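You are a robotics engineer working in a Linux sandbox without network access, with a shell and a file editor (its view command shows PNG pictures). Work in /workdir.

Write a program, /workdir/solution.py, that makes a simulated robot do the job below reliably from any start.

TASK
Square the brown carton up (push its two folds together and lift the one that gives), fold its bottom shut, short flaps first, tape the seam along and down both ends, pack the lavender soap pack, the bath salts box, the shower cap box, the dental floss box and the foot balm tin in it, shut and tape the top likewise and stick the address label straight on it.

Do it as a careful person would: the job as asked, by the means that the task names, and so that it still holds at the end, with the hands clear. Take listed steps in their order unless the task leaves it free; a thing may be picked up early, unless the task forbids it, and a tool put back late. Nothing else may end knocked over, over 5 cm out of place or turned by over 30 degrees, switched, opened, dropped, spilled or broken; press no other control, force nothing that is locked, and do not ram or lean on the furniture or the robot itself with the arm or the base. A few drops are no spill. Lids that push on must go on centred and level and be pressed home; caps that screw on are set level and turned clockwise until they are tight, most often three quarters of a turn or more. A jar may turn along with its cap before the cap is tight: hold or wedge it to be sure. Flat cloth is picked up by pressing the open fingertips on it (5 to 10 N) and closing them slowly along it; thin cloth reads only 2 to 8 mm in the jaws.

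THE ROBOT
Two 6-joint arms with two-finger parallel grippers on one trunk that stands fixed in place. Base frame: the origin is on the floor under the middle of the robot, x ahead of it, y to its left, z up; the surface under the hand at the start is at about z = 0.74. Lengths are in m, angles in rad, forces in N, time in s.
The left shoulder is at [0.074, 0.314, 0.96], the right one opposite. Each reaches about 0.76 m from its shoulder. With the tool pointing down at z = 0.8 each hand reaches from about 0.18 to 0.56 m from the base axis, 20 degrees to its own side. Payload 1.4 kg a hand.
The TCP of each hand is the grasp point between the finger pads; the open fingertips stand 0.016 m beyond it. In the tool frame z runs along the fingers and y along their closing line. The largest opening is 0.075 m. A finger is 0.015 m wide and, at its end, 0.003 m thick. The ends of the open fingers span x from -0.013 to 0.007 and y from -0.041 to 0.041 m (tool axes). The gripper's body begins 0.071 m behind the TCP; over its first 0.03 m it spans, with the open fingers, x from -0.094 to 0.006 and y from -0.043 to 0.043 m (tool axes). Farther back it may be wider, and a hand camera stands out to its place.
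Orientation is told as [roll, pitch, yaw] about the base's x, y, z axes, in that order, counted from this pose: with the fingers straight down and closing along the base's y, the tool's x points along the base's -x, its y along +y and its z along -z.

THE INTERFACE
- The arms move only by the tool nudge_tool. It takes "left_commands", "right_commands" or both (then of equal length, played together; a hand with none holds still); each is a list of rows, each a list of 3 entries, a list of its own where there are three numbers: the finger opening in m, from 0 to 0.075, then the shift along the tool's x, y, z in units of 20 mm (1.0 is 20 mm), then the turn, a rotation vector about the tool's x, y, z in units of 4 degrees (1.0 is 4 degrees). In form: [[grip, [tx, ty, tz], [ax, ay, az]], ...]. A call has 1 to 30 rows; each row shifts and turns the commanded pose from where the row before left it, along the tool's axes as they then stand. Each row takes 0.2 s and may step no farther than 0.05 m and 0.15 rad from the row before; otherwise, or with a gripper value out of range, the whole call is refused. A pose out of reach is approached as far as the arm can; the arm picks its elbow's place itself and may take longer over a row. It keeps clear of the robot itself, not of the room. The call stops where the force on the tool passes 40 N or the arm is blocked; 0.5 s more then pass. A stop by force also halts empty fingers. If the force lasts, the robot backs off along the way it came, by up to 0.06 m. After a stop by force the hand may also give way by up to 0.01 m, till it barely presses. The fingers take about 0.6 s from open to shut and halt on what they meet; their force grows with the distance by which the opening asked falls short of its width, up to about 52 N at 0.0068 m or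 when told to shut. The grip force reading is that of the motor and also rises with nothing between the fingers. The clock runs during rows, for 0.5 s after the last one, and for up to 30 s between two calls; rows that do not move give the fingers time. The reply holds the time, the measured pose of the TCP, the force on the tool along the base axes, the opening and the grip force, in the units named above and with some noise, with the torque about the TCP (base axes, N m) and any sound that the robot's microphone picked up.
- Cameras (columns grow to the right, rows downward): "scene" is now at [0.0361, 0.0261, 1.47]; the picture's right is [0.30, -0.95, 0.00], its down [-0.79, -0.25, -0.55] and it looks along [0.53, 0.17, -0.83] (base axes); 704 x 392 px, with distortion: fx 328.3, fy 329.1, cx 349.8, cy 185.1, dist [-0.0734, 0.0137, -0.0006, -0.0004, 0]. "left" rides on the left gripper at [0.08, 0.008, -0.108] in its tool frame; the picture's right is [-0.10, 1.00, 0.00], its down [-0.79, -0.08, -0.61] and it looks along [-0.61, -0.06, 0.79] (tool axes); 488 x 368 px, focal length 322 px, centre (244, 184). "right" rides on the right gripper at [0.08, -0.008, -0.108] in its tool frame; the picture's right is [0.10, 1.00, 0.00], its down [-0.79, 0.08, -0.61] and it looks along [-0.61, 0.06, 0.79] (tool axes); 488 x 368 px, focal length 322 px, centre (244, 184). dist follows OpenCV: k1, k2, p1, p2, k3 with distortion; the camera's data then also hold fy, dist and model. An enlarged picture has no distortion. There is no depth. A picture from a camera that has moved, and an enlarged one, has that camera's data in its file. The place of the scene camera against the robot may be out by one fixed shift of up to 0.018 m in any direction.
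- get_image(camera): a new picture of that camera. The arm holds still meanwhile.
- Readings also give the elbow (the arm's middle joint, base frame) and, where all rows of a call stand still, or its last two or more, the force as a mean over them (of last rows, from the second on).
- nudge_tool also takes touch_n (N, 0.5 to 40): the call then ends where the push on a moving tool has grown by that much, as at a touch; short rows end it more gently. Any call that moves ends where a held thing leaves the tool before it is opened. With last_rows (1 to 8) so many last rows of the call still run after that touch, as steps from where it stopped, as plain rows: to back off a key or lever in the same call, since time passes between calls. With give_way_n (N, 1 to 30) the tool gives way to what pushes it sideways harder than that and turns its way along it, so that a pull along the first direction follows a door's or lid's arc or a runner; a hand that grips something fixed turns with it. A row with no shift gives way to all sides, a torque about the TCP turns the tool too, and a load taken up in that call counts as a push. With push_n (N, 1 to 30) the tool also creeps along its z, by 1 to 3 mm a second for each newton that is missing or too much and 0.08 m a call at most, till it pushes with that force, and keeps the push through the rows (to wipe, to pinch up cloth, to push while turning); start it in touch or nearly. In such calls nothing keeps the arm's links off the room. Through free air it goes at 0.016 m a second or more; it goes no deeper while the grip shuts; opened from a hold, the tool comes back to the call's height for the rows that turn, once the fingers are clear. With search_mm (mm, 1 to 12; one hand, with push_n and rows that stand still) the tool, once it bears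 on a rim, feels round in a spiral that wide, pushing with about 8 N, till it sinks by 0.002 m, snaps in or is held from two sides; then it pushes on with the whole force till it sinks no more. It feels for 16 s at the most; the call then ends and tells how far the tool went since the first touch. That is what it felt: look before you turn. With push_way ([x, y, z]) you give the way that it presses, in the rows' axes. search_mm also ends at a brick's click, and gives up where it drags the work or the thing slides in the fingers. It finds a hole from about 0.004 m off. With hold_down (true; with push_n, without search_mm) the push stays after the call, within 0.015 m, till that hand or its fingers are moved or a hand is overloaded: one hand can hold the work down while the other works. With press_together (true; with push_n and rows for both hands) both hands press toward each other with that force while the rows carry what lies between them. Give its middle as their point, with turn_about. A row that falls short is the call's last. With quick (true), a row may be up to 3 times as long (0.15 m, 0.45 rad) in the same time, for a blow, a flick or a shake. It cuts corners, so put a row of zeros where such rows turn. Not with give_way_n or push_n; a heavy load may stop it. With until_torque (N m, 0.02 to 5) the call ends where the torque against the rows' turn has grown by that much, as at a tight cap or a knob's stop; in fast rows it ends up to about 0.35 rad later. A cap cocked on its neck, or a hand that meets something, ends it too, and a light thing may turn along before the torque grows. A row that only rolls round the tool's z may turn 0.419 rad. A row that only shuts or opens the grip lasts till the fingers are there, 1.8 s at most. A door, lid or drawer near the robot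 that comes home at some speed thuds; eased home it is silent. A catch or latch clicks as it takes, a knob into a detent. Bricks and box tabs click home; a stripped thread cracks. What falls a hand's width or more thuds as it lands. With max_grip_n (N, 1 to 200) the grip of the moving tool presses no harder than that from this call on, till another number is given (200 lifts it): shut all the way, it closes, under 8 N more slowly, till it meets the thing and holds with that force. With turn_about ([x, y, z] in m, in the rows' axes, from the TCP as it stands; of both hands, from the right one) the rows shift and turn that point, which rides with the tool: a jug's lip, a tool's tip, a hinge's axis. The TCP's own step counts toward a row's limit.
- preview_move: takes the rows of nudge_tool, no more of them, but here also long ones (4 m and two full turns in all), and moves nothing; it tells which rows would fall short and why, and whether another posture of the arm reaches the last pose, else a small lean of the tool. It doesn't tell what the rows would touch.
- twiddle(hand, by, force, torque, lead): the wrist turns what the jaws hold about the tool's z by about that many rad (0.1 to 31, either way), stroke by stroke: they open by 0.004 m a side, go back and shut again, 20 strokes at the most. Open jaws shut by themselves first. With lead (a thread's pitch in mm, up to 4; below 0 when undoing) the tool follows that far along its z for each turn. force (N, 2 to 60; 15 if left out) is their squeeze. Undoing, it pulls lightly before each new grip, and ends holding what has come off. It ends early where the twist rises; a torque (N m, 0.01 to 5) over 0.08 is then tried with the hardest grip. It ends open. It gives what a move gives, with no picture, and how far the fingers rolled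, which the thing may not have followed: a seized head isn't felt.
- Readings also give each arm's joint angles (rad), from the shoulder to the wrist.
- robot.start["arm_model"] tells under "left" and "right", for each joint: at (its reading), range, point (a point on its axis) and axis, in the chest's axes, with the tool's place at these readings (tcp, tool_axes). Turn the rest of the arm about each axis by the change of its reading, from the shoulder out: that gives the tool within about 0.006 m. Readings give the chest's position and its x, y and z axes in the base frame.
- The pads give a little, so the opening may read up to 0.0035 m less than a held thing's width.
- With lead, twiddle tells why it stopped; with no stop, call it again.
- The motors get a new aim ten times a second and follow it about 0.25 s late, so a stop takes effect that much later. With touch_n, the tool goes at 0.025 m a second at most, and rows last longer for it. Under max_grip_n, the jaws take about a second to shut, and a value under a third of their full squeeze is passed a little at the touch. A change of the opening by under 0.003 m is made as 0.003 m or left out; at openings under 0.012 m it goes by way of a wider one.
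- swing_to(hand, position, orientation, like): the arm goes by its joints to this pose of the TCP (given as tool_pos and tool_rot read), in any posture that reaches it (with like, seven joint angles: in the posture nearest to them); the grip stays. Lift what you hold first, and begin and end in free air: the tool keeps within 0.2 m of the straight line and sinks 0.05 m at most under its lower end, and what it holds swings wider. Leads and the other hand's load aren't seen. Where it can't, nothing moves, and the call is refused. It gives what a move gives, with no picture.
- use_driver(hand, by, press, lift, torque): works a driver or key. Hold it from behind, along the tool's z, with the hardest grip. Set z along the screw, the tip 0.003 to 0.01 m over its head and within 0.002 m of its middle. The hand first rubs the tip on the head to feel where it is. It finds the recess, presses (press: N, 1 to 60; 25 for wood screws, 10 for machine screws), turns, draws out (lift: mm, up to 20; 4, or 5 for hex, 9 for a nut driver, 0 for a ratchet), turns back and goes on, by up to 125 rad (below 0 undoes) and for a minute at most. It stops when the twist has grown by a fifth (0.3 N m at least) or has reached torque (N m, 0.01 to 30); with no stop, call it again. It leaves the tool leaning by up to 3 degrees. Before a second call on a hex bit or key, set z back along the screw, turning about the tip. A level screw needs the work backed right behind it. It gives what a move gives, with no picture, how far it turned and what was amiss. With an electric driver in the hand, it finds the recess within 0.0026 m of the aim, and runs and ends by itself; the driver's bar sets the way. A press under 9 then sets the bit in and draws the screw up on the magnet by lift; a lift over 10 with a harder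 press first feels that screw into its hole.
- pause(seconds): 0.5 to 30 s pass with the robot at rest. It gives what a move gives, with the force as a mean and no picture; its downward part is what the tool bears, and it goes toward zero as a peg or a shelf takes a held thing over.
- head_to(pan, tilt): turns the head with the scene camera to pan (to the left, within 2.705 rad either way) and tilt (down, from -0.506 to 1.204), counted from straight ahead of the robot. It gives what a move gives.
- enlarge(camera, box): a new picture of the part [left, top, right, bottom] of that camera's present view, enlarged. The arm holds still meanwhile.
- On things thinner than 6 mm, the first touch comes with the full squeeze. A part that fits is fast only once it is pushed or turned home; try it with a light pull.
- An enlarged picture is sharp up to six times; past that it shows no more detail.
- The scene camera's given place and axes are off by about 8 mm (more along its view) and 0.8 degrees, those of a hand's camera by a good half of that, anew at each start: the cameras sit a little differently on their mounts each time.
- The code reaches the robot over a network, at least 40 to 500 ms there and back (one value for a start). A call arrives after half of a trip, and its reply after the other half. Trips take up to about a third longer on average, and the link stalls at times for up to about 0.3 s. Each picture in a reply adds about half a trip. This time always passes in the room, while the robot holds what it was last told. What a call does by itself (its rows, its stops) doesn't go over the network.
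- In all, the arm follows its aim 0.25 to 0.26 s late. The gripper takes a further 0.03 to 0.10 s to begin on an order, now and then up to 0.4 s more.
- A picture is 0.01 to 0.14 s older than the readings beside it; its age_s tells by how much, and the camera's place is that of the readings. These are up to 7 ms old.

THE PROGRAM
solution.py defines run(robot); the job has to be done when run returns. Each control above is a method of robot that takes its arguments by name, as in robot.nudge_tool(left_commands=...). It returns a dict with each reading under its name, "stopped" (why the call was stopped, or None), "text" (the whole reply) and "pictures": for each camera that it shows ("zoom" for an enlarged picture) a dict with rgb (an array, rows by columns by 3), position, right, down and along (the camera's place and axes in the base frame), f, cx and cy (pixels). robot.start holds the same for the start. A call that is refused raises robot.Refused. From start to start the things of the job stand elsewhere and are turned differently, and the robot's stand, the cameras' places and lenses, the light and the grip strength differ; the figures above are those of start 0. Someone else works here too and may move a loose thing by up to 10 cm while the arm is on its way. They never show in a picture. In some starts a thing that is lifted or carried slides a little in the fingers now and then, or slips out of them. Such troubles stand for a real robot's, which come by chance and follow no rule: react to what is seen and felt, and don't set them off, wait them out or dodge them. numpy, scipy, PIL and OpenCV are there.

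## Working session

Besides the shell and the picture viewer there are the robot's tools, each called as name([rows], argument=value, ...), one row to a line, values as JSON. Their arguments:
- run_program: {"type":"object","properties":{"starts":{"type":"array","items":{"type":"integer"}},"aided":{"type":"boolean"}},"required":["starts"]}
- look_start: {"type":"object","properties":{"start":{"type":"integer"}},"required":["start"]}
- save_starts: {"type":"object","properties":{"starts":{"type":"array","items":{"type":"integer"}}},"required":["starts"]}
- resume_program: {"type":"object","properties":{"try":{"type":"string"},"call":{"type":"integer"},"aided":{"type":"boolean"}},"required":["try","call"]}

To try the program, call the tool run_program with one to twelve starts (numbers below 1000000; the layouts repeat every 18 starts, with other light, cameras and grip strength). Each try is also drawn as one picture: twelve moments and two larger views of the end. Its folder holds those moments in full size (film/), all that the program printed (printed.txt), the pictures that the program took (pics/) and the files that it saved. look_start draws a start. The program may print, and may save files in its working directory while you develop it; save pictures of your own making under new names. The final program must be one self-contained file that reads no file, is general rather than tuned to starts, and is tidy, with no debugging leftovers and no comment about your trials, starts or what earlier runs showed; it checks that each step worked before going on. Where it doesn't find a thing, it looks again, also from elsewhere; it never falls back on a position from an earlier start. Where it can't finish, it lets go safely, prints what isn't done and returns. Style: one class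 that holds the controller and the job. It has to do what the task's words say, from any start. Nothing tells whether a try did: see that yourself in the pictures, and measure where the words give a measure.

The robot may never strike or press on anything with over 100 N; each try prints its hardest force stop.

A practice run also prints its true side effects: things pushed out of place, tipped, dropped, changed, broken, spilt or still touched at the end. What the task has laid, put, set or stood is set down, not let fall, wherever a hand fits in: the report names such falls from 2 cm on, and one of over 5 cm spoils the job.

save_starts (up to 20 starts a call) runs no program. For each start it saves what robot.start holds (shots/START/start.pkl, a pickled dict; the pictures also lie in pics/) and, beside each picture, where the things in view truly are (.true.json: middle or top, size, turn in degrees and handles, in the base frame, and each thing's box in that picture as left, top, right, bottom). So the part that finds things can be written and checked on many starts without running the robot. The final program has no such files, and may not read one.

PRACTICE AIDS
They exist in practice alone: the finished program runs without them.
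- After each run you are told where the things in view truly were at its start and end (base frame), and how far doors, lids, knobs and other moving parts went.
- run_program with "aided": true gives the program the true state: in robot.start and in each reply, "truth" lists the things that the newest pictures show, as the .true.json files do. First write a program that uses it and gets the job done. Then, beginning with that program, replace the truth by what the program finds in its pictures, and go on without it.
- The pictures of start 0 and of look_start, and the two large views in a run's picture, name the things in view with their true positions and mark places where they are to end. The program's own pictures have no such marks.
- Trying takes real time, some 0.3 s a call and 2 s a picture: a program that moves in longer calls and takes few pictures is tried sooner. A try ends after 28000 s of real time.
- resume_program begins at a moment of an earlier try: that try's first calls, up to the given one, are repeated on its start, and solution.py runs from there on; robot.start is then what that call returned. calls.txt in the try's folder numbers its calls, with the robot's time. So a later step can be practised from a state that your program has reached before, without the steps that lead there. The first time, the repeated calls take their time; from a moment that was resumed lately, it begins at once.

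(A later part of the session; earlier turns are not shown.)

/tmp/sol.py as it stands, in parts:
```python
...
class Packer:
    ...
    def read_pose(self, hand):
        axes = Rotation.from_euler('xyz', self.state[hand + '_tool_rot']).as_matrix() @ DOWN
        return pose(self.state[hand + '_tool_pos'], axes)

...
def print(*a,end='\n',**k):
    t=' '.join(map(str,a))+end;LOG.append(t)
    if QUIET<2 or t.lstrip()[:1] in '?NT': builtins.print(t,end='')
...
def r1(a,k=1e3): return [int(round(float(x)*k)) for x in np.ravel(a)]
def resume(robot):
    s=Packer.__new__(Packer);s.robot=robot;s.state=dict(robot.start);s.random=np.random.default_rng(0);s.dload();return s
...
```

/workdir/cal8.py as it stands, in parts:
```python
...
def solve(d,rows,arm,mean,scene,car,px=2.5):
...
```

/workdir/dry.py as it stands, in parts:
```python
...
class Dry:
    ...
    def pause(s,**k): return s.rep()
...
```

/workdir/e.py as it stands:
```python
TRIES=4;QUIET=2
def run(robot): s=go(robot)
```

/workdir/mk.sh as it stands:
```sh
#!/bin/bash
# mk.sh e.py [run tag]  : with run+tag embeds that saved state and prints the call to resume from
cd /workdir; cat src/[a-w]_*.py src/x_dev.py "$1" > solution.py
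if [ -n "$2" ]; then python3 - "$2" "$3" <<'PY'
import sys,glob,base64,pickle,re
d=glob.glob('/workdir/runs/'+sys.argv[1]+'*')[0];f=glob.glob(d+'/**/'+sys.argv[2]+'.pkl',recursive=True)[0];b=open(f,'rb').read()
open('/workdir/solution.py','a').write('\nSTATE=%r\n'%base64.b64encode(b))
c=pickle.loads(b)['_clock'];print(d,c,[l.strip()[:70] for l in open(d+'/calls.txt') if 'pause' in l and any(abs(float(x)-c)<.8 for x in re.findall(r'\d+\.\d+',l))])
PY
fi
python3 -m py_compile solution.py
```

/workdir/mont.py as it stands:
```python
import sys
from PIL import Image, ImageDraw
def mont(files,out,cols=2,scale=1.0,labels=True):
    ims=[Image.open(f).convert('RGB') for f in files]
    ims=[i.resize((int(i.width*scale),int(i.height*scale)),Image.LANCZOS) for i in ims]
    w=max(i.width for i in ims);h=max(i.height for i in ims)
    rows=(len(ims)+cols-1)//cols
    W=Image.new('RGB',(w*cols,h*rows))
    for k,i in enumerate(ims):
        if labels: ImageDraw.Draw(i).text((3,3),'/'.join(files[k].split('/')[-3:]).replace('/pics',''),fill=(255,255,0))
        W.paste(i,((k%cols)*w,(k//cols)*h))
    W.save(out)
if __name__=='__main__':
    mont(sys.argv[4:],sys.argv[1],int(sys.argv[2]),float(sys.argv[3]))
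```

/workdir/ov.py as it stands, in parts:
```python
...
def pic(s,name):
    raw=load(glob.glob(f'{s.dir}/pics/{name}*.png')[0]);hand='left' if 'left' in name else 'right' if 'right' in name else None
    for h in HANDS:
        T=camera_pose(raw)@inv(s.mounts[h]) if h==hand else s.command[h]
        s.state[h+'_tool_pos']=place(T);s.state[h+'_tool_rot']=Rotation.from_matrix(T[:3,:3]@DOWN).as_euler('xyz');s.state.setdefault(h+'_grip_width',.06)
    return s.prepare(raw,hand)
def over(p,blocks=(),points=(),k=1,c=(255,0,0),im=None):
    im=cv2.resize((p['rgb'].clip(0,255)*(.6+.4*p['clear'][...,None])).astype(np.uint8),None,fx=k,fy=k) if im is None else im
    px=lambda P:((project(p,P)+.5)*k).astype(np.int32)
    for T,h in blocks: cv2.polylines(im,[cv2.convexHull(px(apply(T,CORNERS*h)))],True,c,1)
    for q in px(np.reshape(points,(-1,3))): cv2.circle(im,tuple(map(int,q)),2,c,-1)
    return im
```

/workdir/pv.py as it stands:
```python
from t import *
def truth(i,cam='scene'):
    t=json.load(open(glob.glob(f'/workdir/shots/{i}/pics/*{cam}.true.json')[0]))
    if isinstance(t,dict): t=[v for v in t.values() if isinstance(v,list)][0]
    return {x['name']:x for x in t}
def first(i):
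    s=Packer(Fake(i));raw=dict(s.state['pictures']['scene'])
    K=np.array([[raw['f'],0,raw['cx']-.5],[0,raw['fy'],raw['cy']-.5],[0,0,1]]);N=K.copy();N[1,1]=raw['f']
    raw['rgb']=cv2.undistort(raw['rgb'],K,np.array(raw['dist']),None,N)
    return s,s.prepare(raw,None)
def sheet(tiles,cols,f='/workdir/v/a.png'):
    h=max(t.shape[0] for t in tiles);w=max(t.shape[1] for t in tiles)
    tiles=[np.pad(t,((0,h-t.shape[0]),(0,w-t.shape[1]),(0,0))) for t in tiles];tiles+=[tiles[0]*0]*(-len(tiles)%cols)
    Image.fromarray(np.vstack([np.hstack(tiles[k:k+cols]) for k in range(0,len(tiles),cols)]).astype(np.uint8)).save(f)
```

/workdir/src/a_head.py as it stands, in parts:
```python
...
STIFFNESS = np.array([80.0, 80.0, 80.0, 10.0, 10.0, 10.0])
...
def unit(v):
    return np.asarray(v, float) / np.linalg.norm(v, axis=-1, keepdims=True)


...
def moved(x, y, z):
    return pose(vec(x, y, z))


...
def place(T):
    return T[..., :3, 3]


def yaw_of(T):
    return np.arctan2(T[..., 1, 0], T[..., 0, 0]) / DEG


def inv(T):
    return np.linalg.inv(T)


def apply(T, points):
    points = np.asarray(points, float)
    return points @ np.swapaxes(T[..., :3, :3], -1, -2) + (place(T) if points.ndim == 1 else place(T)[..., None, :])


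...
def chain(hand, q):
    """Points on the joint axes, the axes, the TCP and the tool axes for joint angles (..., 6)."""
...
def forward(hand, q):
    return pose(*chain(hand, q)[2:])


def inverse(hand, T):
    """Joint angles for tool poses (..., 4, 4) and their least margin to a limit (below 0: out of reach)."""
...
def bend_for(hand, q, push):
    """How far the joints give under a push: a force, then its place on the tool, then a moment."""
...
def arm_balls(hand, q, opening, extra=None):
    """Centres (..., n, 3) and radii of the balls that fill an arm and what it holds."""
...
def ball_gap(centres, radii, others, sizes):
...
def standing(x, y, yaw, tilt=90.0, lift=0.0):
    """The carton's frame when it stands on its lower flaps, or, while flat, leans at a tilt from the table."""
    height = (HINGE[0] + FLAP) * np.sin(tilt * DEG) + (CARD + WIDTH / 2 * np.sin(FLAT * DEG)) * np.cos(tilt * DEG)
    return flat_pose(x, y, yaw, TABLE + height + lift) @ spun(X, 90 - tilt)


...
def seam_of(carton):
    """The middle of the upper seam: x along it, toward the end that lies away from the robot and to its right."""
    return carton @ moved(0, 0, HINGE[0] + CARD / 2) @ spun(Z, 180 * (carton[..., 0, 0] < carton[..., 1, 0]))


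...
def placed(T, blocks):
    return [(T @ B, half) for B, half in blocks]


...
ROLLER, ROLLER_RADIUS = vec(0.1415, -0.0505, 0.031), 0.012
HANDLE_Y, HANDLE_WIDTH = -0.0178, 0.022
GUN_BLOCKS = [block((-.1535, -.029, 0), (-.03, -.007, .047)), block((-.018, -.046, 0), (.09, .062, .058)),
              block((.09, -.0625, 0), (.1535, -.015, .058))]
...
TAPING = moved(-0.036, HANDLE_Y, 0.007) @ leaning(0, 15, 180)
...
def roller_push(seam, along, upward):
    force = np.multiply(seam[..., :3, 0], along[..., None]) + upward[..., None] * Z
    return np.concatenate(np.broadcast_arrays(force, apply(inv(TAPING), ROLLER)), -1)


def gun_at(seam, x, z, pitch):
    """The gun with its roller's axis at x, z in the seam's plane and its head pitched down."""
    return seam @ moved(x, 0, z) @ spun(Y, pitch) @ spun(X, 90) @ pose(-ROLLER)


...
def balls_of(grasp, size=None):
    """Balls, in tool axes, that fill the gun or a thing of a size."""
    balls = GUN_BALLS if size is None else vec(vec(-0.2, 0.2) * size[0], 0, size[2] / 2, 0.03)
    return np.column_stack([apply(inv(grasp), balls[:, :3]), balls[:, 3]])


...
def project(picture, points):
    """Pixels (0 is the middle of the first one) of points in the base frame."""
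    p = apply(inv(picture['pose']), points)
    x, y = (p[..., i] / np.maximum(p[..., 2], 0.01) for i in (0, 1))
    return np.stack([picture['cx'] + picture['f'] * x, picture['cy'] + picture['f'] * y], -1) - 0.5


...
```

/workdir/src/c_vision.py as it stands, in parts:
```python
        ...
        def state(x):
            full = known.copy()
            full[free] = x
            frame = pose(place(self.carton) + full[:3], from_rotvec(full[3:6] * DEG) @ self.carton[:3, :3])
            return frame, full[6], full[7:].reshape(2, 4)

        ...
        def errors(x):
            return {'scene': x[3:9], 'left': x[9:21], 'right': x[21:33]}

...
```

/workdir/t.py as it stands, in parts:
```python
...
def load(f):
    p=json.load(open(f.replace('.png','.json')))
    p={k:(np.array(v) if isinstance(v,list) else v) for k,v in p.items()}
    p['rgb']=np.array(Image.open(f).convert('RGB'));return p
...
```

View /workdir/v/a.png

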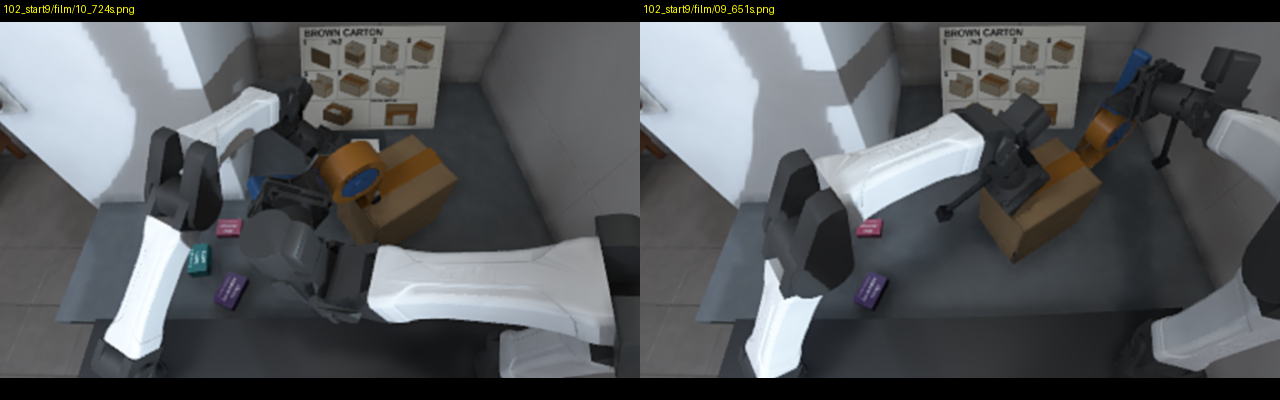

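```bash
cd /workdir && awk '$2>528 && $2<568' runs/102_start9/calls.txt | awk '{printf "%s:%s ", $1,$2}'; cat > e1.py <<'E'
def run(robot):
    s=resume(robot)
    for k in('left_joint angles','right_joint angles','left_tool_pos','right_tool_pos','right_tool_rot','left_grip_width','right_force'): print('T',k,s.state[k])
    for c in('left','right','scene'): robot.get_image(camera=c)
    robot.enlarge(camera='scene',box=[280,60,520,200])
    print('T',s.state.get('truth'))
QUIET=2
E
sed -i "/s.state.get('truth'))/d" e1.py; ./mk.sh e1.py 102_start9 s6
```

```text
239:528.9 240:530.2 241:531.6 242:532.9 243:534.3 244:535.6 245:537.0 246:538.3 247:539.5 248:540.4 249:541.4 250:542.7 251:544.0 252:545.4 253:546.8 254:548.1 255:549.4 256:550.8 257:552.1 258:553.4 259:554.8 260:556.1 261:557.5 262:558.8 263:560.1 264:561.5 265:562.8 266:564.1 267:565.5 268:565.8 269:567.3 /workdir/runs/102_start9 404.3 ['180 404.3 s pause']
```

resume_program(try="102_start9", call=246, aided=true)

```text
start 9: the program ran to its end; ended at 540 s after 4 calls; force stops 0; side effects: pc carton front bottom is still touched; pc gun is still touched; picture: runs/107_start9/film.png
truly, at the start (base frame, m): brown carton middle [0.39, -0.009, 0.742], turned -94.0 degrees; lavender soap pack middle [0.247, 0.201, 0.754], turned -23.0 degrees; brown carton inside top [0.345, -0.005, 0.818], turned -94.0 degrees; bath salts box middle [0.32, 0.286, 0.759], turned 7.0 degrees; shower cap box middle [0.41, 0.227, 0.751], turned -90.0 degrees; dental floss box middle [0.445, 0.325, 0.75], turned 57.0 degrees; foot balm tin middle [0.326, 0.407, 0.752], turned 90.0 degrees; address label middle [0.591, -0.138, 0.815], turned -92.0 degrees; brown carton back bottom flap middle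 [0.291, -0.152, 0.751], turned to 0.0 degrees (shut 90.0, open 0.0); brown carton back wall middle [0.379, -0.158, 0.751], turned to 178.0 degrees (shut 90.0, open 0.0); brown carton front bottom flap middle [0.301, -0.002, 0.742], turned to 0.0 degrees (shut 90.0, open 0.0); brown carton left bottom flap middle [0.308, 0.032, 0.748], turned to 0.0 degrees (shut 90.0, open 0.0); brown carton left wall middle [0.392, 0.027, 0.748], turned to 2.0 degrees (shut 90.0, open 0.0); brown carton back top flap middle [0.468, -0.164, 0.751], turned to 0.0 degrees (shut 90.0, open 0.0); brown carton front top flap middle [0.478, -0.015, 0.742], turned to 0.0 degrees (shut 90.0, open 0.0); brown carton left top flap middle [0.477, 0.021, 0.748], turned to 0.0 degrees (shut 90.0, open 0.0)
truly, at the end (base frame, m): brown carton middle [0.498, -0.153, 0.866], turned 121.0 degrees; lavender soap pack middle [0.247, 0.201, 0.754], turned -23.0 degrees; brown carton inside top [0.432, -0.192, 0.911], turned 121.0 degrees; bath salts box middle [0.32, 0.286, 0.759], turned 7.0 degrees; shower cap box middle [0.41, 0.227, 0.751], turned -90.0 degrees; address label middle [0.591, -0.138, 0.815], turned -92.0 degrees; blue tape gun middle [0.346, -0.034, 1.047], turned -64.0 degrees; brown carton right bottom flap middle [0.391, -0.127, 0.911], turned to 94.0 degrees (shut 90.0, open 0.0); brown carton front bottom flap middle [0.465, -0.172, 0.917], turned to 90.4 degrees (shut 90.0, open 0.0); brown carton right wall middle [0.373, -0.093, 0.866], turned to 87.4 degrees (shut 90.0, open 0.0); brown carton back bottom flap middle [0.395, -0.206, 0.917], turned to 90.4 degrees (shut 90.0, open 0.0); brown carton left bottom flap middle [0.469, -0.252, 0.912], turned to 92.6 degrees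 (shut 90.0, open 0.0); brown carton right top flap middle [0.373, -0.094, 0.782], turned to 1.2 degrees (shut 90.0, open 0.0); brown carton back wall middle [0.363, -0.226, 0.867], turned to 92.6 degrees (shut 90.0, open 0.0); brown carton left wall middle [0.487, -0.286, 0.867], turned to 87.4 degrees (shut 90.0, open 0.0); brown carton back top flap middle [0.363, -0.226, 0.778], turned to 0.9 degrees (shut 90.0, open 0.0)
truly, parts that move: brown carton back bottom flap turns from 90 (shut) to 0 (open) degrees: 0 at the start, -88.1 to 90.4 on the way, 90.4 at the end; brown carton back wall turns from 90 (shut) to 0 (open) degrees: 178 at the start, 45 to 178 on the way, 92.6 at the end; brown carton front bottom flap turns from 90 (shut) to 0 (open) degrees: 0 at the start, -6.7 to 90.4 on the way, 90.4 at the end; brown carton left bottom flap turns from 90 (shut) to 0 (open) degrees: 0 at the start, 0 to 153.7 on the way, 92.6 at the end; brown carton left wall turns from 90 (shut) to 0 (open) degrees: 2 at the start, 2 to 135 on the way, 87.4 at the end; brown carton back top flap turns from 90 (shut) to 0 (open) degrees: 0 at the start, -1.3 to 1.4 on the way, 0.9 at the end; brown carton front top flap turns from 90 (shut) to 0 (open) degrees: 0 at the start, 0 to 5.1 on the way, 0.9 at the end; brown carton left top flap turns from 90 (shut) to 0 (open) degrees: 0 at the start, 0 to 0 on the way, 0 at the end
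T left_joint angles [0.497, 1.007, 0.0, 0.845, 1.148, 0.771, 1.773]
T right_joint angles [1.295, 0.01, 0.0, 2.178, -0.354, 2.649, -0.731]
T left_tool_pos [0.451, -0.0828, 0.9344]
T right_tool_pos [0.3151, 0.0136, 1.0661]
T right_tool_rot [-1.421, -0.601, 1.689]
T left_grip_width 0.04
T right_force [1.4, -11.3, -5.7]
```

```bash
cd /workdir && ls runs/107_start9/pics/*.png; python3 mont.py v/a.png 2 1.3 $(ls runs/107_start9/pics/*.png | tail -4)
```

```text
runs/107_start9/pics/291_left.png
runs/107_start9/pics/292_right.png
runs/107_start9/pics/293_scene.png
runs/107_start9/pics/294_zoom.png
```

View /workdir/v/a.png

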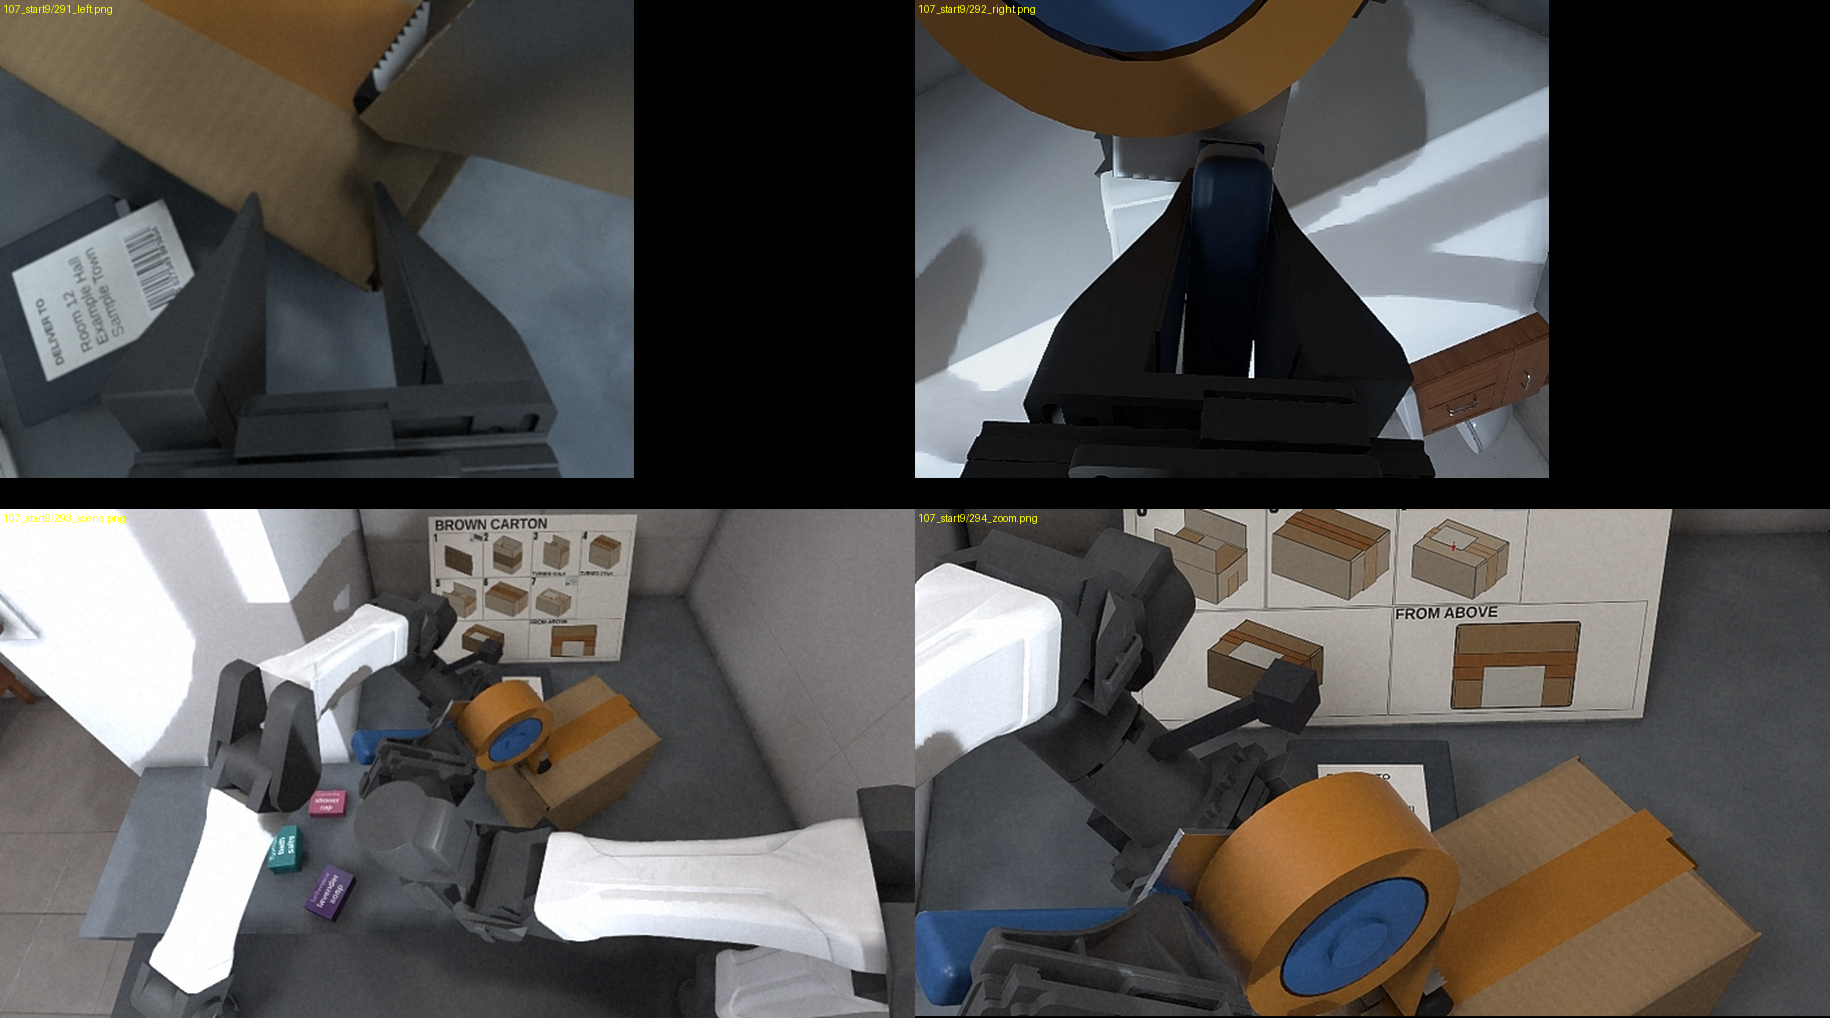

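```bash
cd /workdir && cat > t2.py <<'E'
from ov import *
s=state('102_start9','s6')
s.carton=standing(.418,-.2,120);seam=seam_of(s.carton)
ql=np.array([0.497, 1.007, 0.845, 1.148, 0.771, 1.773])+s.errors['left'][:6];qr=np.array([1.295, 0.01, 2.178, -0.354, 2.649, -0.731])+s.errors['right'][:6]
print(s.errors)
G=forward('right',qr)@inv(TAPING);L=inv(seam)@G
print(np.round(L,3),r1(apply(L,ROLLER)),r1(place(G)),yaw_of(G))
a,ra=arm_balls('left',ql,.04);b,rb=arm_balls('right',qr,.022,balls_of(TAPING))
P=apply(inv(G),a)
for i in np.argsort(-(P[:,2]+ra))[:10]: print(i,r1(P[i]),r1([ra[i]]))
D=np.linalg.norm(a[:,None]-b,axis=-1)-ra[:,None]-rb
for k in np.argsort(D.ravel())[:5]:
    i,j=np.unravel_index(k,D.shape);print(i,j,r1([D[i,j]]),r1(a[i]),r1(b[j]),r1(unit(b[j]-a[i])@seam[:3,:3],100))
print('self',ball_gap(b[14:],rb[14:],b[:8],rb[:8]), ball_gap(b[17:18],rb[17:18],b[:12],rb[:12]))
s.dir='runs/107_start9'
ims=[]
for n in('293_scene','294_zoom','291_left'):
    raw=load(glob.glob(f'{s.dir}/pics/{n}*.png')[0])
    s.command={'left':forward('left',ql-s.errors['left'][:6]),'right':forward('right',qr-s.errors['right'][:6])}
    p=pic(s,n);I=cv2.resize(p['rgb'].clip(0,255).astype(np.uint8),None,fx=2,fy=2)
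    if 'left' not in n:
      for cs,rs,col in((a,ra,(255,0,0)),(b,rb,(0,255,0))):
        for c,rr in zip(cs,rs):
            z=apply(inv(p['pose']),c)[2];cv2.circle(I,tuple(int(v) for v in (project(p,c)+.5)*2),int(2*rr*p['f']/z),col,1)
    else: over(p,placed(G,GUN_BLOCKS[2:]),k=2,im=I)
    cv2.imwrite(f'v/{n}.png',I[...,::-1])
E
python3 t2.py
```

```text
{'scene': array([-0.0094, -0.0016,  0.005 ,  0.0106, -0.0185, -0.0272]), 'left': array([ 0.0388,  0.0083,  0.0003, -0.0096,  0.0116, -0.0644,  0.001 ,  0.0026, -0.0029, -0.0069, -0.0004,  0.0008]), 'right': array([-0.0292,  0.0055,  0.0241,  0.0418, -0.0087, -0.0144,  0.0031,  0.0079, -0.0006, -0.0046,  0.0008, -0.0002])}
[[ 0.844  0.521 -0.125 -0.176]
 [-0.119 -0.046 -0.992  0.035]
 [-0.523  0.852  0.023  0.127]
 [ 0.     0.     0.     1.   ]] [-86, -11, 11] [360, -31, 1045] -68.01655015643433
0 [-275, -223, 96] [45]
1 [-255, -169, 63] [45]
2 [-236, -115, 30] [45]
3 [-220, -72, 4] [45]
4 [-219, -11, -19] [48]
5 [-179, -3, -47] [43]
40 [133, -68, -29] [4]
38 [123, -64, -34] [5]
35 [111, -61, -41] [7]
6 [-140, 6, -75] [40]
5 54 [25] [345, 131, 1136] [285, 76, 1103] [20, -91, -37]
4 54 [26] [305, 155, 1150] [285, 76, 1103] [62, -60, -50]
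40 78 [27] [414, -93, 917] [383, -123, 929] [24, -94, 25]
38 78 [32] [417, -85, 926] [383, -123, 929] [32, -94, 6]
17 62 [35] [441, -70, 1066] [373, -96, 1060] [-16, -98, -8]
self 0.0929159 0.066034935
```

View /workdir/v/293_scene.png

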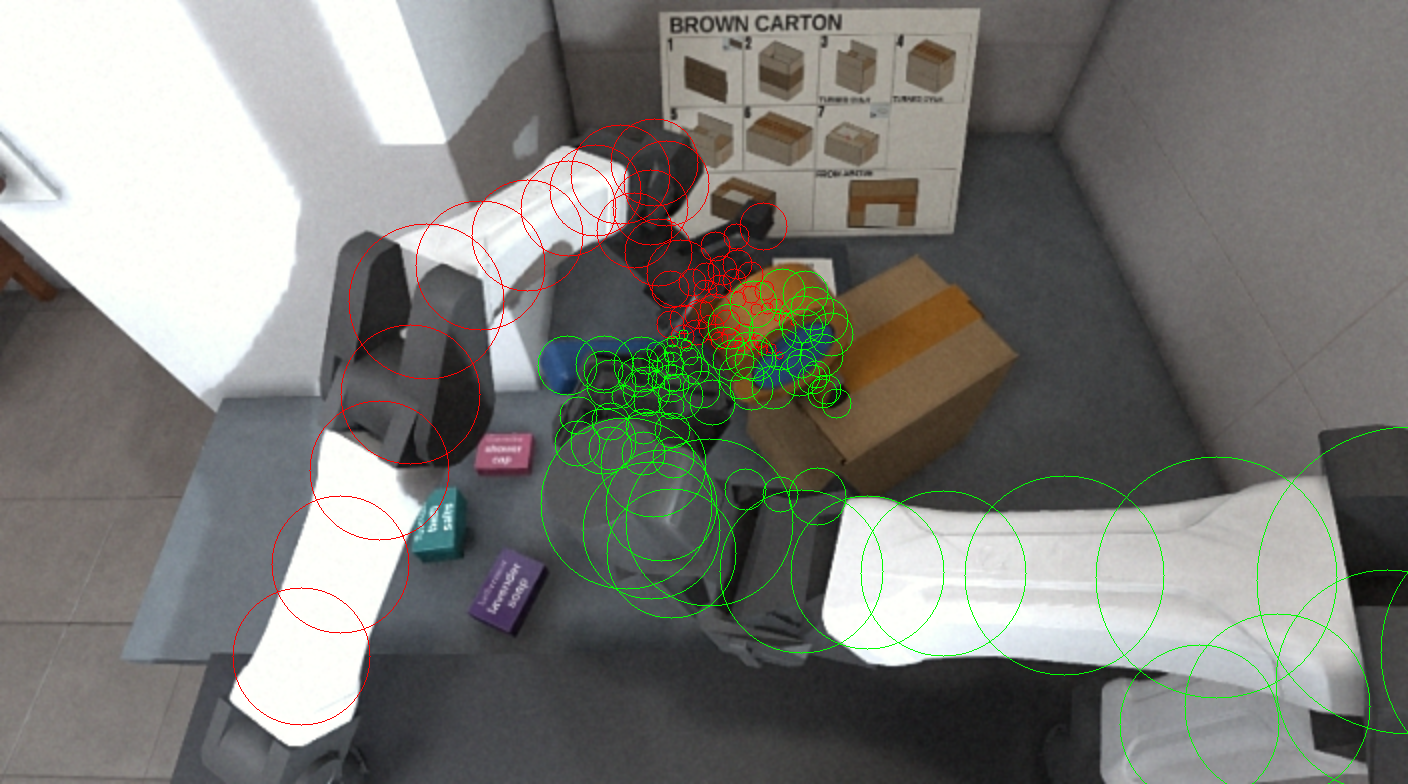

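```bash
cd /workdir && cat >> t2.py <<'E'
T=gun_at(seam@moved(-.127,.023,.012),0,0,34.9)@TAPING;qc=inverse('right',T)[0]
qc=qc+bend_for('right',qc,roller_push(seam,np.array(0.),np.array(-2.4)))
tau=(qr-qc)*STIFFNESS;print('lag',qr-qc,tau)
pts,ax,tcp,R=chain('right',qr);rp=apply(G,ROLLER)
J=np.hstack([np.cross(ax,rp-pts),ax]);w=np.linalg.solve(J,tau);F,M=w[:3],w[3:]
print('F seam',F@seam[:3,:3],'M',M@seam[:3,:3]);c=np.cross(F,M)/(F@F)
for k in(-.1,-.05,0,.05,.1): print(r1(apply(inv(G),rp+c+k*unit(F))),r1(apply(inv(seam),rp+c+k*unit(F))))
E
python3 t2.py | tail -7
```

```text
lag [-0.0279 -0.0391  0.0463  0.0382  0.1147 -0.027 ] [-2.2295 -3.1313  3.7002  0.3819  1.1475 -0.2704]
F seam [ 21.1724 -15.7646  -3.1576] M [4.5433 1.954  5.2607]
[-93, 3, 176] [-275, -129, 183]
[-53, 20, 200] [-235, -159, 177]
[-13, 37, 225] [-195, -189, 171]
[28, 54, 249] [-155, -218, 165]
[68, 71, 273] [-115, -248, 159]
```

```bash
cd /workdir && cat > e1.py <<'E'
def run(robot):
    s=resume(robot)
    print('T',s.state['text'][:900])
    R=s.read_pose('right')[:3,:3]
    for d in (Y,-X,-Y):
        print('T',d,robot.preview_move(right_commands=[[0,(d@R*.5).tolist(),[0,0,0]]]*4)['text'][:500])
    s.state.update(robot.pause(seconds=1));print('T',s.state['right_force'],s.state['right_moment'])
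    robot.head_to(pan=-.3,tilt=1.2);robot.get_image(camera='scene')
QUIET=2
E
./mk.sh e1.py 102_start9 s6
```

```text
/workdir/runs/102_start9 404.3 ['180 404.3 s pause']
```

resume_program(try="102_start9", call=246, aided=true)

```text
start 9: the program ran to its end; ended at 543 s after 6 calls; force stops 0; side effects: pc carton front bottom is still touched; pc gun is still touched; picture: runs/108_start9/film.png
truly, at the start (base frame, m): brown carton middle [0.39, -0.009, 0.742], turned -94.0 degrees; lavender soap pack middle [0.247, 0.201, 0.754], turned -23.0 degrees; brown carton inside top [0.345, -0.005, 0.818], turned -94.0 degrees; bath salts box middle [0.32, 0.286, 0.759], turned 7.0 degrees; shower cap box middle [0.41, 0.227, 0.751], turned -90.0 degrees; dental floss box middle [0.445, 0.325, 0.75], turned 57.0 degrees; foot balm tin middle [0.326, 0.407, 0.752], turned 90.0 degrees; address label middle [0.591, -0.138, 0.815], turned -92.0 degrees; brown carton back bottom flap middle [0.291, -0.152, 0.751], turned to 0.0 degrees (shut 90.0, open 0.0); brown carton back wall middle [0.379, -0.158, 0.751], turned to 178.0 degrees (shut 90.0, open 0.0); brown carton front bottom flap middle [0.301, -0.002, 0.742], turned to 0.0 degrees (shut 90.0, open 0.0); brown carton left bottom flap middle [0.308, 0.032, 0.748], turned to 0.0 degrees (shut 90.0, open 0.0); brown carton left wall middle [0.392, 0.027, 0.748], turned to 2.0 degrees (shut 90.0, open 0.0); brown carton back top flap middle [0.468, -0.164, 0.751], turned to 0.0 degrees (shut 90.0, open 0.0); brown carton front top flap middle [0.478, -0.015, 0.742], turned to 0.0 degrees (shut 90.0, open 0.0); brown carton left top flap middle [0.477, 0.021, 0.748], turned to 0.0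 degrees (shut 90.0, open 0.0)
truly, at the end (base frame, m): brown carton middle [0.498, -0.153, 0.866], turned 121.0 degrees; lavender soap pack middle [0.247, 0.201, 0.754], turned -23.0 degrees; brown carton inside top [0.432, -0.192, 0.911], turned 121.0 degrees; bath salts box middle [0.32, 0.286, 0.759], turned 7.0 degrees; shower cap box middle [0.41, 0.227, 0.751], turned -90.0 degrees; address label middle [0.591, -0.138, 0.815], turned -92.0 degrees; blue tape gun middle [0.346, -0.034, 1.047], turned -64.0 degrees; brown carton right bottom flap middle [0.391, -0.127, 0.911], turned to 94.0 degrees (shut 90.0, open 0.0); brown carton front bottom flap middle [0.465, -0.172, 0.917], turned to 90.4 degrees (shut 90.0, open 0.0); brown carton right wall middle [0.373, -0.093, 0.866], turned to 87.4 degrees (shut 90.0, open 0.0); brown carton back bottom flap middle [0.395, -0.206, 0.917], turned to 90.4 degrees (shut 90.0, open 0.0); brown carton left bottom flap middle [0.469, -0.252, 0.912], turned to 92.6 degrees (shut 90.0, open 0.0); brown carton right top flap middle [0.373, -0.094, 0.782], turned to 1.2 degrees (shut 90.0, open 0.0); brown carton back wall middle [0.363, -0.226, 0.867], turned to 92.6 degrees (shut 90.0, open 0.0); brown carton back top flap middle [0.363, -0.226, 0.778], turned to 0.9 degrees (shut 90.0, open 0.0); label feeder middle [0.617, -0.139, 0.777], turned -92.0 degrees
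truly, parts that move: brown carton back bottom flap turns from 90 (shut) to 0 (open) degrees: 0 at the start, 0 to 90.4 on the way, 90.4 at the end; brown carton back wall turns from 90 (shut) to 0 (open) degrees: 178 at the start, 92.6 to 178 on the way, 92.6 at the end; brown carton front bottom flap turns from 90 (shut) to 0 (open) degrees: 0 at the start, 0 to 90.4 on the way, 90.4 at the end; brown carton left bottom flap turns from 90 (shut) to 0 (open) degrees: 0 at the start, 0 to 92.6 on the way, 92.6 at the end; brown carton left wall turns from 90 (shut) to 0 (open) degrees: 2 at the start, 2 to 87.4 on the way, 87.4 at the end; brown carton back top flap turns from 90 (shut) to 0 (open) degrees: 0 at the start, 0 to 0.9 on the way, 0.9 at the end; brown carton front top flap turns from 90 (shut) to 0 (open) degrees: 0 at the start, 0 to 0 on the way, 0 at the end; brown carton left top flap turns from 90 (shut) to 0 (open) degrees: 0 at the start, 0 to 0 on the way, 0 at the end
T clock: 538.3
left_tool_pos: [0.451, -0.0828, 0.9344]
left_tool_rot: [0.007, 0.81, 1.218]
left_force: [-0.4, 1.3, 13.4]
left_moment: [0.01, 0.25, 0.01]
left_grip_width: 0.04
left_finger_force: 0.1
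left_joint angles: [0.497, 1.007, 0.0, 0.845, 1.148, 0.771, 1.773]
left_elbow: [0.2741, 0.184, 1.1011]
right_tool_pos: [0.3151, 0.0136, 1.0661]
right_tool_rot: [-1.421, -0.601, 1.689]
right_force: [1.4, -11.3, -5.7]
right_moment: [0.17, -0.1, 0.11]
right_grip_width: 0.022
right_finger_force: 51.0
right_joint angles: [1.295, 0.01, 0.0, 2.178, -0.354, 2.649, -0.731]
right_elbow: [0.0661, -0.2781, 1.224]
right joints allow a turn about the tool's z of: [2.793, -0.524]
the left forearm leant on something, up to 10 N
chest position: [0.0, -0.0, 0.96]
chest axes: [[1.0, 0.0, 0.0002], [0.0, 1.0, 0.0], [-0.0002, 0.0, 1.0]]
head pan, tilt: [-0.017, 1.0]
T [0. 1. 0.] right hand would fall short: row 1, 2, 3, 4 (row 1: the arm would meet the other arm; short by 0.007 m and 0.0 rad; no clear posture reaches the last pose from here)
T [-1. -0. -0.] every row is in reach
T [-0. -1. -0.] every row is in reach
T [-0.1, -11.6, -4.3] [0.25, -0.13, 0.28]
```

```bash
cd /workdir && cat >> t2.py <<'E'
pts,ax,_,_=chain('left',ql);e,k=pts[2],pts[3];al=unit(k-e);ab=np.cross(al,ax[2])
for h in (b[54],apply(G,(-.1535,HANDLE_Y,.017)),apply(G,(-.1535,HANDLE_Y+.011,.017)),apply(G,(-.1535,HANDLE_Y+.011,.047))): print('handle in forearm frame',r1([(h-e)@al,(h-e)@ab,(h-e)@ax[2]]))
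print([r1([(c-e)@al,(c-e)@ab,r]) for c,r in zip(a[3:10],ra[3:10])])
E
python3 t2.py | tail -5; grep -n "centres\[\.\.\., [0-9:]*\|radii\[[0-9:]*\|FINGERTIPS\|\[4:\]\|\[14:\|arm_balls" src/*.py | cut -c1-190
```

```text
handle in forearm frame [64, 7, -78]
handle in forearm frame [60, 15, -60]
handle in forearm frame [64, 24, -63]
handle in forearm frame [46, 24, -88]
[[0, 0, 45], [38, 52, 48], [86, 41, 43], [133, 29, 40], [181, 17, 37], [217, 9, 37], [252, 0, 42]]
src/a_head.py:38:FINGERTIPS = np.r_[35:41, 48:54]
src/a_head.py:195:def arm_balls(hand, q, opening, extra=None):
src/a_head.py:220:    gaps -= (radii[:, None] + sizes).astype(np.float32)
src/a_head.py:229:        balls += arm_balls(hand, q + bend_for(hand, q, push), 0.03)
src/b_motion.py:127:        centres, radii = arm_balls(hand, q, self.opening[hand] if opening is None else opening,
src/b_motion.py:131:            centres, radii = np.delete(centres, FINGERTIPS, -2), np.delete(radii, FINGERTIPS)
src/b_motion.py:135:                least = np.minimum(least, (block_distance(obstacle, centres[..., first:, :]) - radii[first:]).min(-1))
src/b_motion.py:139:        least = np.minimum(least, ball_gap(centres[..., 14:, :], radii[14:], centres[..., :8, :], radii[:8]) + 0.01)
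src/b_motion.py:142:            theirs = arm_balls(mate, self.aim[mate] if other is True else other, self.opening[mate], self.held[mate])
src/c_vision.py:21:            centres, radii = arm_balls(arm, self.joints(arm), self.state[arm + '_grip_width'], self.held[arm])
src/c_vision.py:29:                group = [i for i in group if seen[i, 2] > max(radii[i], 0.45 * np.linalg.norm(seen[i]))]
src/x_dev.py:34:        (c,r),(d,t)=[arm_balls(h,inverse(h,s.command[h])[0],s.opening[h]) for h in HANDS]
src/x_dev.py:37:        p=min((block_distance(o,a[4:])-b[4:]).min() for o in s.room['robot'] for a,b in((c,r),(d,t)))
```

```bash
cd /workdir && cat src/c_vision.py
```

```text
    # ---------------------------------------------------------------- pictures

    def camera_of(self, picture, errors=None):
        """Where a picture's camera truly was, given the errors of the joints and of the mounts."""
        errors, hand = self.errors if errors is None else errors, picture['hand']
        if hand is None:
            T = picture['given']
            return pose(T[:3, 3] + errors['scene'][:3], from_rotvec(errors['scene'][3:]) @ T[:3, :3])
        return forward(hand, picture['joints'] + errors[hand][..., :6]) @ picture['given'] @ pose(errors[hand][..., 6:9], from_rotvec(errors[hand][..., 9:]))

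    def prepare(self, raw, hand):
        picture = {key: raw[key] for key in ('f', 'cx', 'cy')}
        rgb = balanced(raw['rgb'])
        picture.update(rgb=rgb, hand=hand, given=camera_pose(raw), card=card_map(rgb), warm=rgb[..., 0] - rgb[..., 2])
        if hand:
            picture['joints'] = self.joints(hand) - self.errors[hand][:6]
            picture['given'] = inv(self.read_pose(hand)) @ picture['given']
        picture['pose'] = self.camera_of(picture)
        clear = np.pad(np.ones(np.array(rgb.shape[:2]) - 2, np.float32), 1)
        for arm in HANDS:
            centres, radii = arm_balls(arm, self.joints(arm), self.state[arm + '_grip_width'], self.held[arm])
            seen = apply(inv(picture['pose']), centres)
            margin = np.where(seen[:, 2] < 0.2, 0.008 - 0.9 * radii, 0.005) if arm == hand else 0.009
            sizes = (radii + margin) * np.linalg.norm(seen, axis=1) / seen[:, 2] ** 2
            discs = project(picture, centres)[:, None] + picture['f'] * sizes[:, None, None] * ring(0, 0, 0, 1, 12)[:, :2]
            groups = [range(0, 4), range(4, 10), range(10, 14), range(14, 17), range(17, 20)] * (arm != hand)
            groups += [range(20, 28), range(28, 41), range(41, 54)] + [[i] for i in range(54, len(radii))]
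            for group in groups:
                group = [i for i in group if seen[i, 2] > max(radii[i], 0.45 * np.linalg.norm(seen[i]))]
                if group:
                    hull = cv2.convexHull(np.clip(discs[group].reshape(-1, 2), -9999, 9999).astype(np.int32))
                    cv2.fillConvexPoly(clear, hull, 0)
        if hand is None:
            cv2.fillConvexPoly(clear, cv2.convexHull(project(picture, corners_of([PLATE])).astype(np.int32)), 0)
        picture['clear'] = clear
        return picture

    def hand_picture(self, hand):
        self.state.update(self.robot.get_image(camera=hand))
        return self.prepare(self.state['pictures'][hand], hand)

    def turn_head(self, pan):
        self.state.update(self.robot.head_to(pan=float(pan), tilt=1.0))
        raw = self.robot.get_image(camera='scene')['pictures']['scene']
        self.overview = self.prepare(raw, None)

    def scene_picture(self, point=None, radius=0.25):
        """An undistorted picture of the scene camera: all of it, or what lies round a point."""
        size = vec(*self.overview['rgb'].shape[1::-1])
        middle, half = size / 2, size / 2
        if point is not None:
            distance = np.linalg.norm(point - self.overview['pose'][:3, 3])
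            half = np.minimum(self.overview['f'] * radius / distance * vec(1.3, 1), half)
            middle = np.clip(project(self.overview, point), half, size - half)
        box = [int(v) for v in np.r_[middle - half, middle + half]]
        self.state.update(self.robot.enlarge(camera='scene', box=box))
        return self.prepare(self.state['pictures']['zoom'], None)

    def fit_outline(self, pictures, model, x, spread, reaches, cameras=None, first=None):
        """Fits x so that the outline of the blocks model(x) lies on the edges of card in the pictures.

        spread is the expected error of x; first may be a better x to begin with.
        Gives x and, for each picture, the share of the outline that was found.
        """
        guess, spread = np.array(x, float), np.array(spread, float)
        scaled, shares = ((guess if first is None else first) - guess) / spread, [0] * len(pictures)

        def views(x):
            return [{**p, 'pose': cameras(p, x)} for p in pictures] if cameras else pictures

        for reach in reaches:
            x = guess + scaled * spread
            blocks, found = model(x), []
            for k, picture in enumerate(views(x)):
                numbers, points, normals, pixels = outline(picture, blocks)
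                offsets, good = find_edges(picture, pixels, normals, reach)
                visible = sample(picture['clear'], pixels[:, None] + normals[:, None] * vec(-4, 4)[:, None]).min(1)
                shares[k] = (good & (np.abs(offsets) < 2)).sum() / max((visible > 0.99).sum(), 20)
                found.append([a[good] for a in (numbers, points, normals, pixels + normals * offsets[:, None])])
            width = max(1.0, reach / 4)

            def residuals(scaled):
                x = guess + scaled * spread
                frames, parts = np.array([T for T, _ in model(x)]), [scaled]
                for picture, (numbers, points, normals, targets) in zip(views(x), found):
                    world = np.einsum('nij,nj->ni', frames[numbers, :3, :3], points) + frames[numbers, :3, 3]
                    miss = ((project(picture, world) - targets) * normals).sum(1) / width
                    parts.append(0.4 * np.sign(miss) * np.sqrt(np.log1p(miss ** 2)))
                return np.concatenate(parts)

            scaled = least_squares(residuals, scaled, max_nfev=8, diff_step=None).x
        return guess + scaled * spread, shares

    def survey(self, pictures, shift=(0.01, 0.01, 0), turn=(0, 0, 4), shear=0, flaps=0, reaches=(20, 12, 6, 3, 3)):
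        """Corrects the carton's place, turn (base axes), shear and flaps, each known to within the given spread.

        Gives for each picture the share of the carton's outline that it shows.
        """
        spread = np.r_[shift, turn, shear, (np.zeros((2, 4)) + flaps).ravel()]
        free, known = spread > 0, np.r_[np.zeros(6), self.shear, self.flaps.ravel()]

        def state(x):
            full = known.copy()
            full[free] = x
            frame = pose(place(self.carton) + full[:3], from_rotvec(full[3:6] * DEG) @ self.carton[:3, :3])
            return frame, full[6], full[7:].reshape(2, 4)

        def model(x):
            frame, *shape = state(x)
            return placed(frame, carton_panels(*shape))

        x, shares = self.fit_outline(pictures, model, known[free], spread[free], reaches)
        self.carton, self.shear, self.flaps = state(x)
        print('!survey', r1(place(self.carton)), r1([yaw_of(self.carton), self.shear], 1), r1(self.flaps, 1), r1(shares, 100),'front',r1(place(self.carton@wall_frame(self.shear,0)@moved(0,-CARD/2,0))))
        return shares

    def read_flaps(self, picture, leeway=180):
        """Corrects the upper flaps' angles by the flutes that show in their free edges. Tells of which flaps they show."""
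        light, shown = np.where(picture['clear'] > 0, np.log(picture['rgb'].mean(2) + 8), np.nan), np.zeros(4, bool)
        brown = cv2.dilate(picture['card'], np.ones((5, 5)))
        for wall, expected in enumerate(self.flaps[UPPER]):
            trials, half = np.arange(-70, (70, 100)[wall % 2]), (LENGTH, WIDTH)[wall % 2] / 2 - 0.012
            points = apply(self.carton @ flap_frame(self.shear, wall, trials), vec(np.arange(-half, half, 0.001), 0, FLAP))
            edge, card = (sample(image, project(picture, points), np.nan) for image in (light, brown))
            ripple = np.abs(edge[:, :-8] + edge[:, 8:] - 2 * edge[:, 4:-4]) * card[:, 4:-4]
            away = np.abs(trials - expected)
            ripple = np.nanmedian(np.pad(ripple, ((0, 0), (0, 15))), 1) * (away < leeway) / (1 + away / 200)
            shown[wall] = ripple.max() > 0.36
            self.flaps[UPPER, wall] = trials[ripple.argmax()] if shown[wall] else expected
            print('!ripple' * (wall == 0), f'{trials[ripple.argmax()]}({ripple.max() * 100:.0f})', end='\n' * (wall == 3))
        return shown

    def confirm(self):
        """Makes sure that the carton is still where it is thought to be. Gives the picture."""
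        before, picture = self.carton, self.scene_picture(place(self.carton), 0.24)
        if self.survey([picture], (0.006, 0.006, 0), (0, 0, 3))[0] < 0.55:
            self.carton = before
            raise Trouble('the carton has been moved')
        return picture

    # ---------------------------------------------------------------- calibration

    def looking(self, hand, point, azimuth, tilt, spin, distance):
        """The tool pose from which the hand's camera sees a point above the fingers, looking in a given way."""
        camera = pose(point) @ leaning(azimuth, tilt, spin) @ moved(0, 0, TIP - distance) @ spun(X, -14)
        return camera @ inv(self.mounts[hand])

    def viewpoints(self, hand, point, count, tilt=50):
        """Well spread joint angles from which the hand's camera sees a point above the fingers."""
        draw = self.random.uniform((-130, 0, 0, 0.34), (130, tilt, 360, 0.44), (600, 4)).T
        q, margin = inverse(hand, self.looking(hand, point, *draw))
        q = q[margin > 0.15]
        q = q[self.clearance(hand, q, more=self.panels()) > 0.05]
        chosen = [self.aim[hand]]
        while len(chosen) <= min(count, len(q)):
            chosen.append(q[np.linalg.norm((q[:, None] - chosen) * vec(2, 2, 2, 1, 1, 0.6), axis=2).min(1).argmax()])
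        return sorted(chosen[1:], key=lambda one: one[5])

    def rough_errors(self, pictures, spread):
        """The further joint errors with which the carton's outline best parts card from the rest in a hand's pictures."""
        hand, panels, views = pictures[0]['hand'], self.panels(), []
        for picture in pictures:
            numbers, points, normals, _ = outline(picture, panels, 0.008)
            points = np.array([apply(panels[number][0], point) for number, point in zip(numbers, points)]).reshape(-1, 3)
            views.append((picture, np.where(picture['clear'] > 0, picture['card'], np.nan), points, normals))

        def rating(*errors):
            errors, total = np.hstack(errors), 0
            for picture, card, points, normals in views:
                camera = self.camera_of(picture, {hand: self.errors[hand] + np.pad(errors, ((0, 0), (0, 6)))})
                pixels = project({**picture, 'pose': camera}, points)
                steps = [sample(card, pixels - gap * normals, np.nan) - sample(card, pixels + gap * normals, np.nan)
                         for gap in (3, 8, 20)]
                total += np.nansum(steps, (0, 2)) / (np.isfinite(steps).sum((0, 2)) + 30)
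            return total - 0.015 * ((errors / spread) ** 2).sum(1)

        return self.search(rating, np.outer(spread, (-3, 3)))[0]

    def calibrate(self):
        """Finds the errors of the joints and of the cameras from pictures of the flat carton. Tells whether they agree."""
        middle, panels = place(self.carton), carton_panels(FLAT)
        pictures = [self.scene_picture(middle, 0.24)]
        for hand in HANDS:
            for q in self.viewpoints(hand, middle, 6):
                self.travel(hand, forward(hand, q))
                pictures.append(self.hand_picture(hand))
            self.park(hand)
        pictures.append(self.scene_picture(middle, 0.24))

        def errors(x):
            return {'scene': x[3:9], 'left': x[9:21], 'right': x[21:33]}

        def model(x):
            return placed(lying(*x[:3]), panels)

        guess = np.r_[middle[:2], yaw_of(self.carton), np.zeros(30)]
        first = np.concatenate([guess[:3], self.errors['scene']] + [
            self.errors[hand] + np.r_[self.rough_errors([p for p in pictures if p['hand'] == hand], ARM_ERRORS[:6]), np.zeros(6)]
            for hand in HANDS])
        x, shares = self.fit_outline(pictures, model, guess, np.r_[0.03, 0.03, 3, [0.008] * 6, ARM_ERRORS, ARM_ERRORS],
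                                     (24, 16, 10, 6, 4, 3), lambda p, x: self.camera_of(p, errors(x)), first)
        print('!cal', r1(shares, 100), r1(x[:2]), round(x[2], 1), r1(x[3:]))
        for hand in HANDS:
            self.aim[hand] = self.aim[hand] + errors(x)[hand][:6] - self.errors[hand][:6]
        self.carton, self.errors = lying(*x[:3]), errors(x)
        self.overview['pose'] = self.camera_of(self.overview)
        agreeing = [picture['hand'] for picture, share in zip(pictures, shares) if share > 0.6]
        return agreeing.count(None) == 2 and min(map(agreeing.count, HANDS)) >= 3

    def park(self, *hands):
        for hand in hands:
            rest = moved(0.25, 0.42 * SIDE[hand], 1.0) @ leaning(25 * SIDE[hand], 5)
            if np.linalg.norm(place(self.aimed(hand)) - place(rest)) > 0.02:
                self.travel(hand, rest)
                self.synchronise(hand)

    def look_over(self, flaps=4, shear=3):
        """Takes both arms out of the view and finds the standing carton anew: near where it was, else anywhere.

        Its flaps and its shear may have changed by about so many degrees, and shut flaps may have sprung open.
        """
        def survey(spread):
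            return self.survey([picture], (0.012, 0.012, 0), (0, 0, 5), shear, spread * (self.flaps < 75) * [[1], [0]],
                               (30, 20, 12, 6, 3, 3))[0]

        self.park(*HANDS)
        before, foot, shut = (self.carton, self.shear, self.flaps), flat_pose(*self.carton[:2, 3], 0), self.is_shut()
        shape = apply(inv(foot), corners_of(self.panels()))
        for attempt in range(3):
            picture = self.scene_picture(place(self.carton), 0.24 + 0.06 * attempt)
            T = self.locate('carton', picture, shape) if attempt else foot
            if T is not None:
                self.carton = flat_pose(*T[:2, 3], wrap(yaw_of(T), 180)) @ inv(foot) @ self.carton
                survey(flaps)
                shown = self.read_flaps(picture)
                if shut and (attempt == 2 or shown[::2].any()):
                    self.flaps[UPPER, ::2] = 55
                share = survey(np.where(shown, 1.5, flaps))
                self.read_flaps(picture)
                self.rep('seen',0)
                if share > 0.7:
                    return
            print('?look again', self.misfit)
            self.carton, self.shear, self.flaps = before
        raise Trouble('the carton does not stand as it should')
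```

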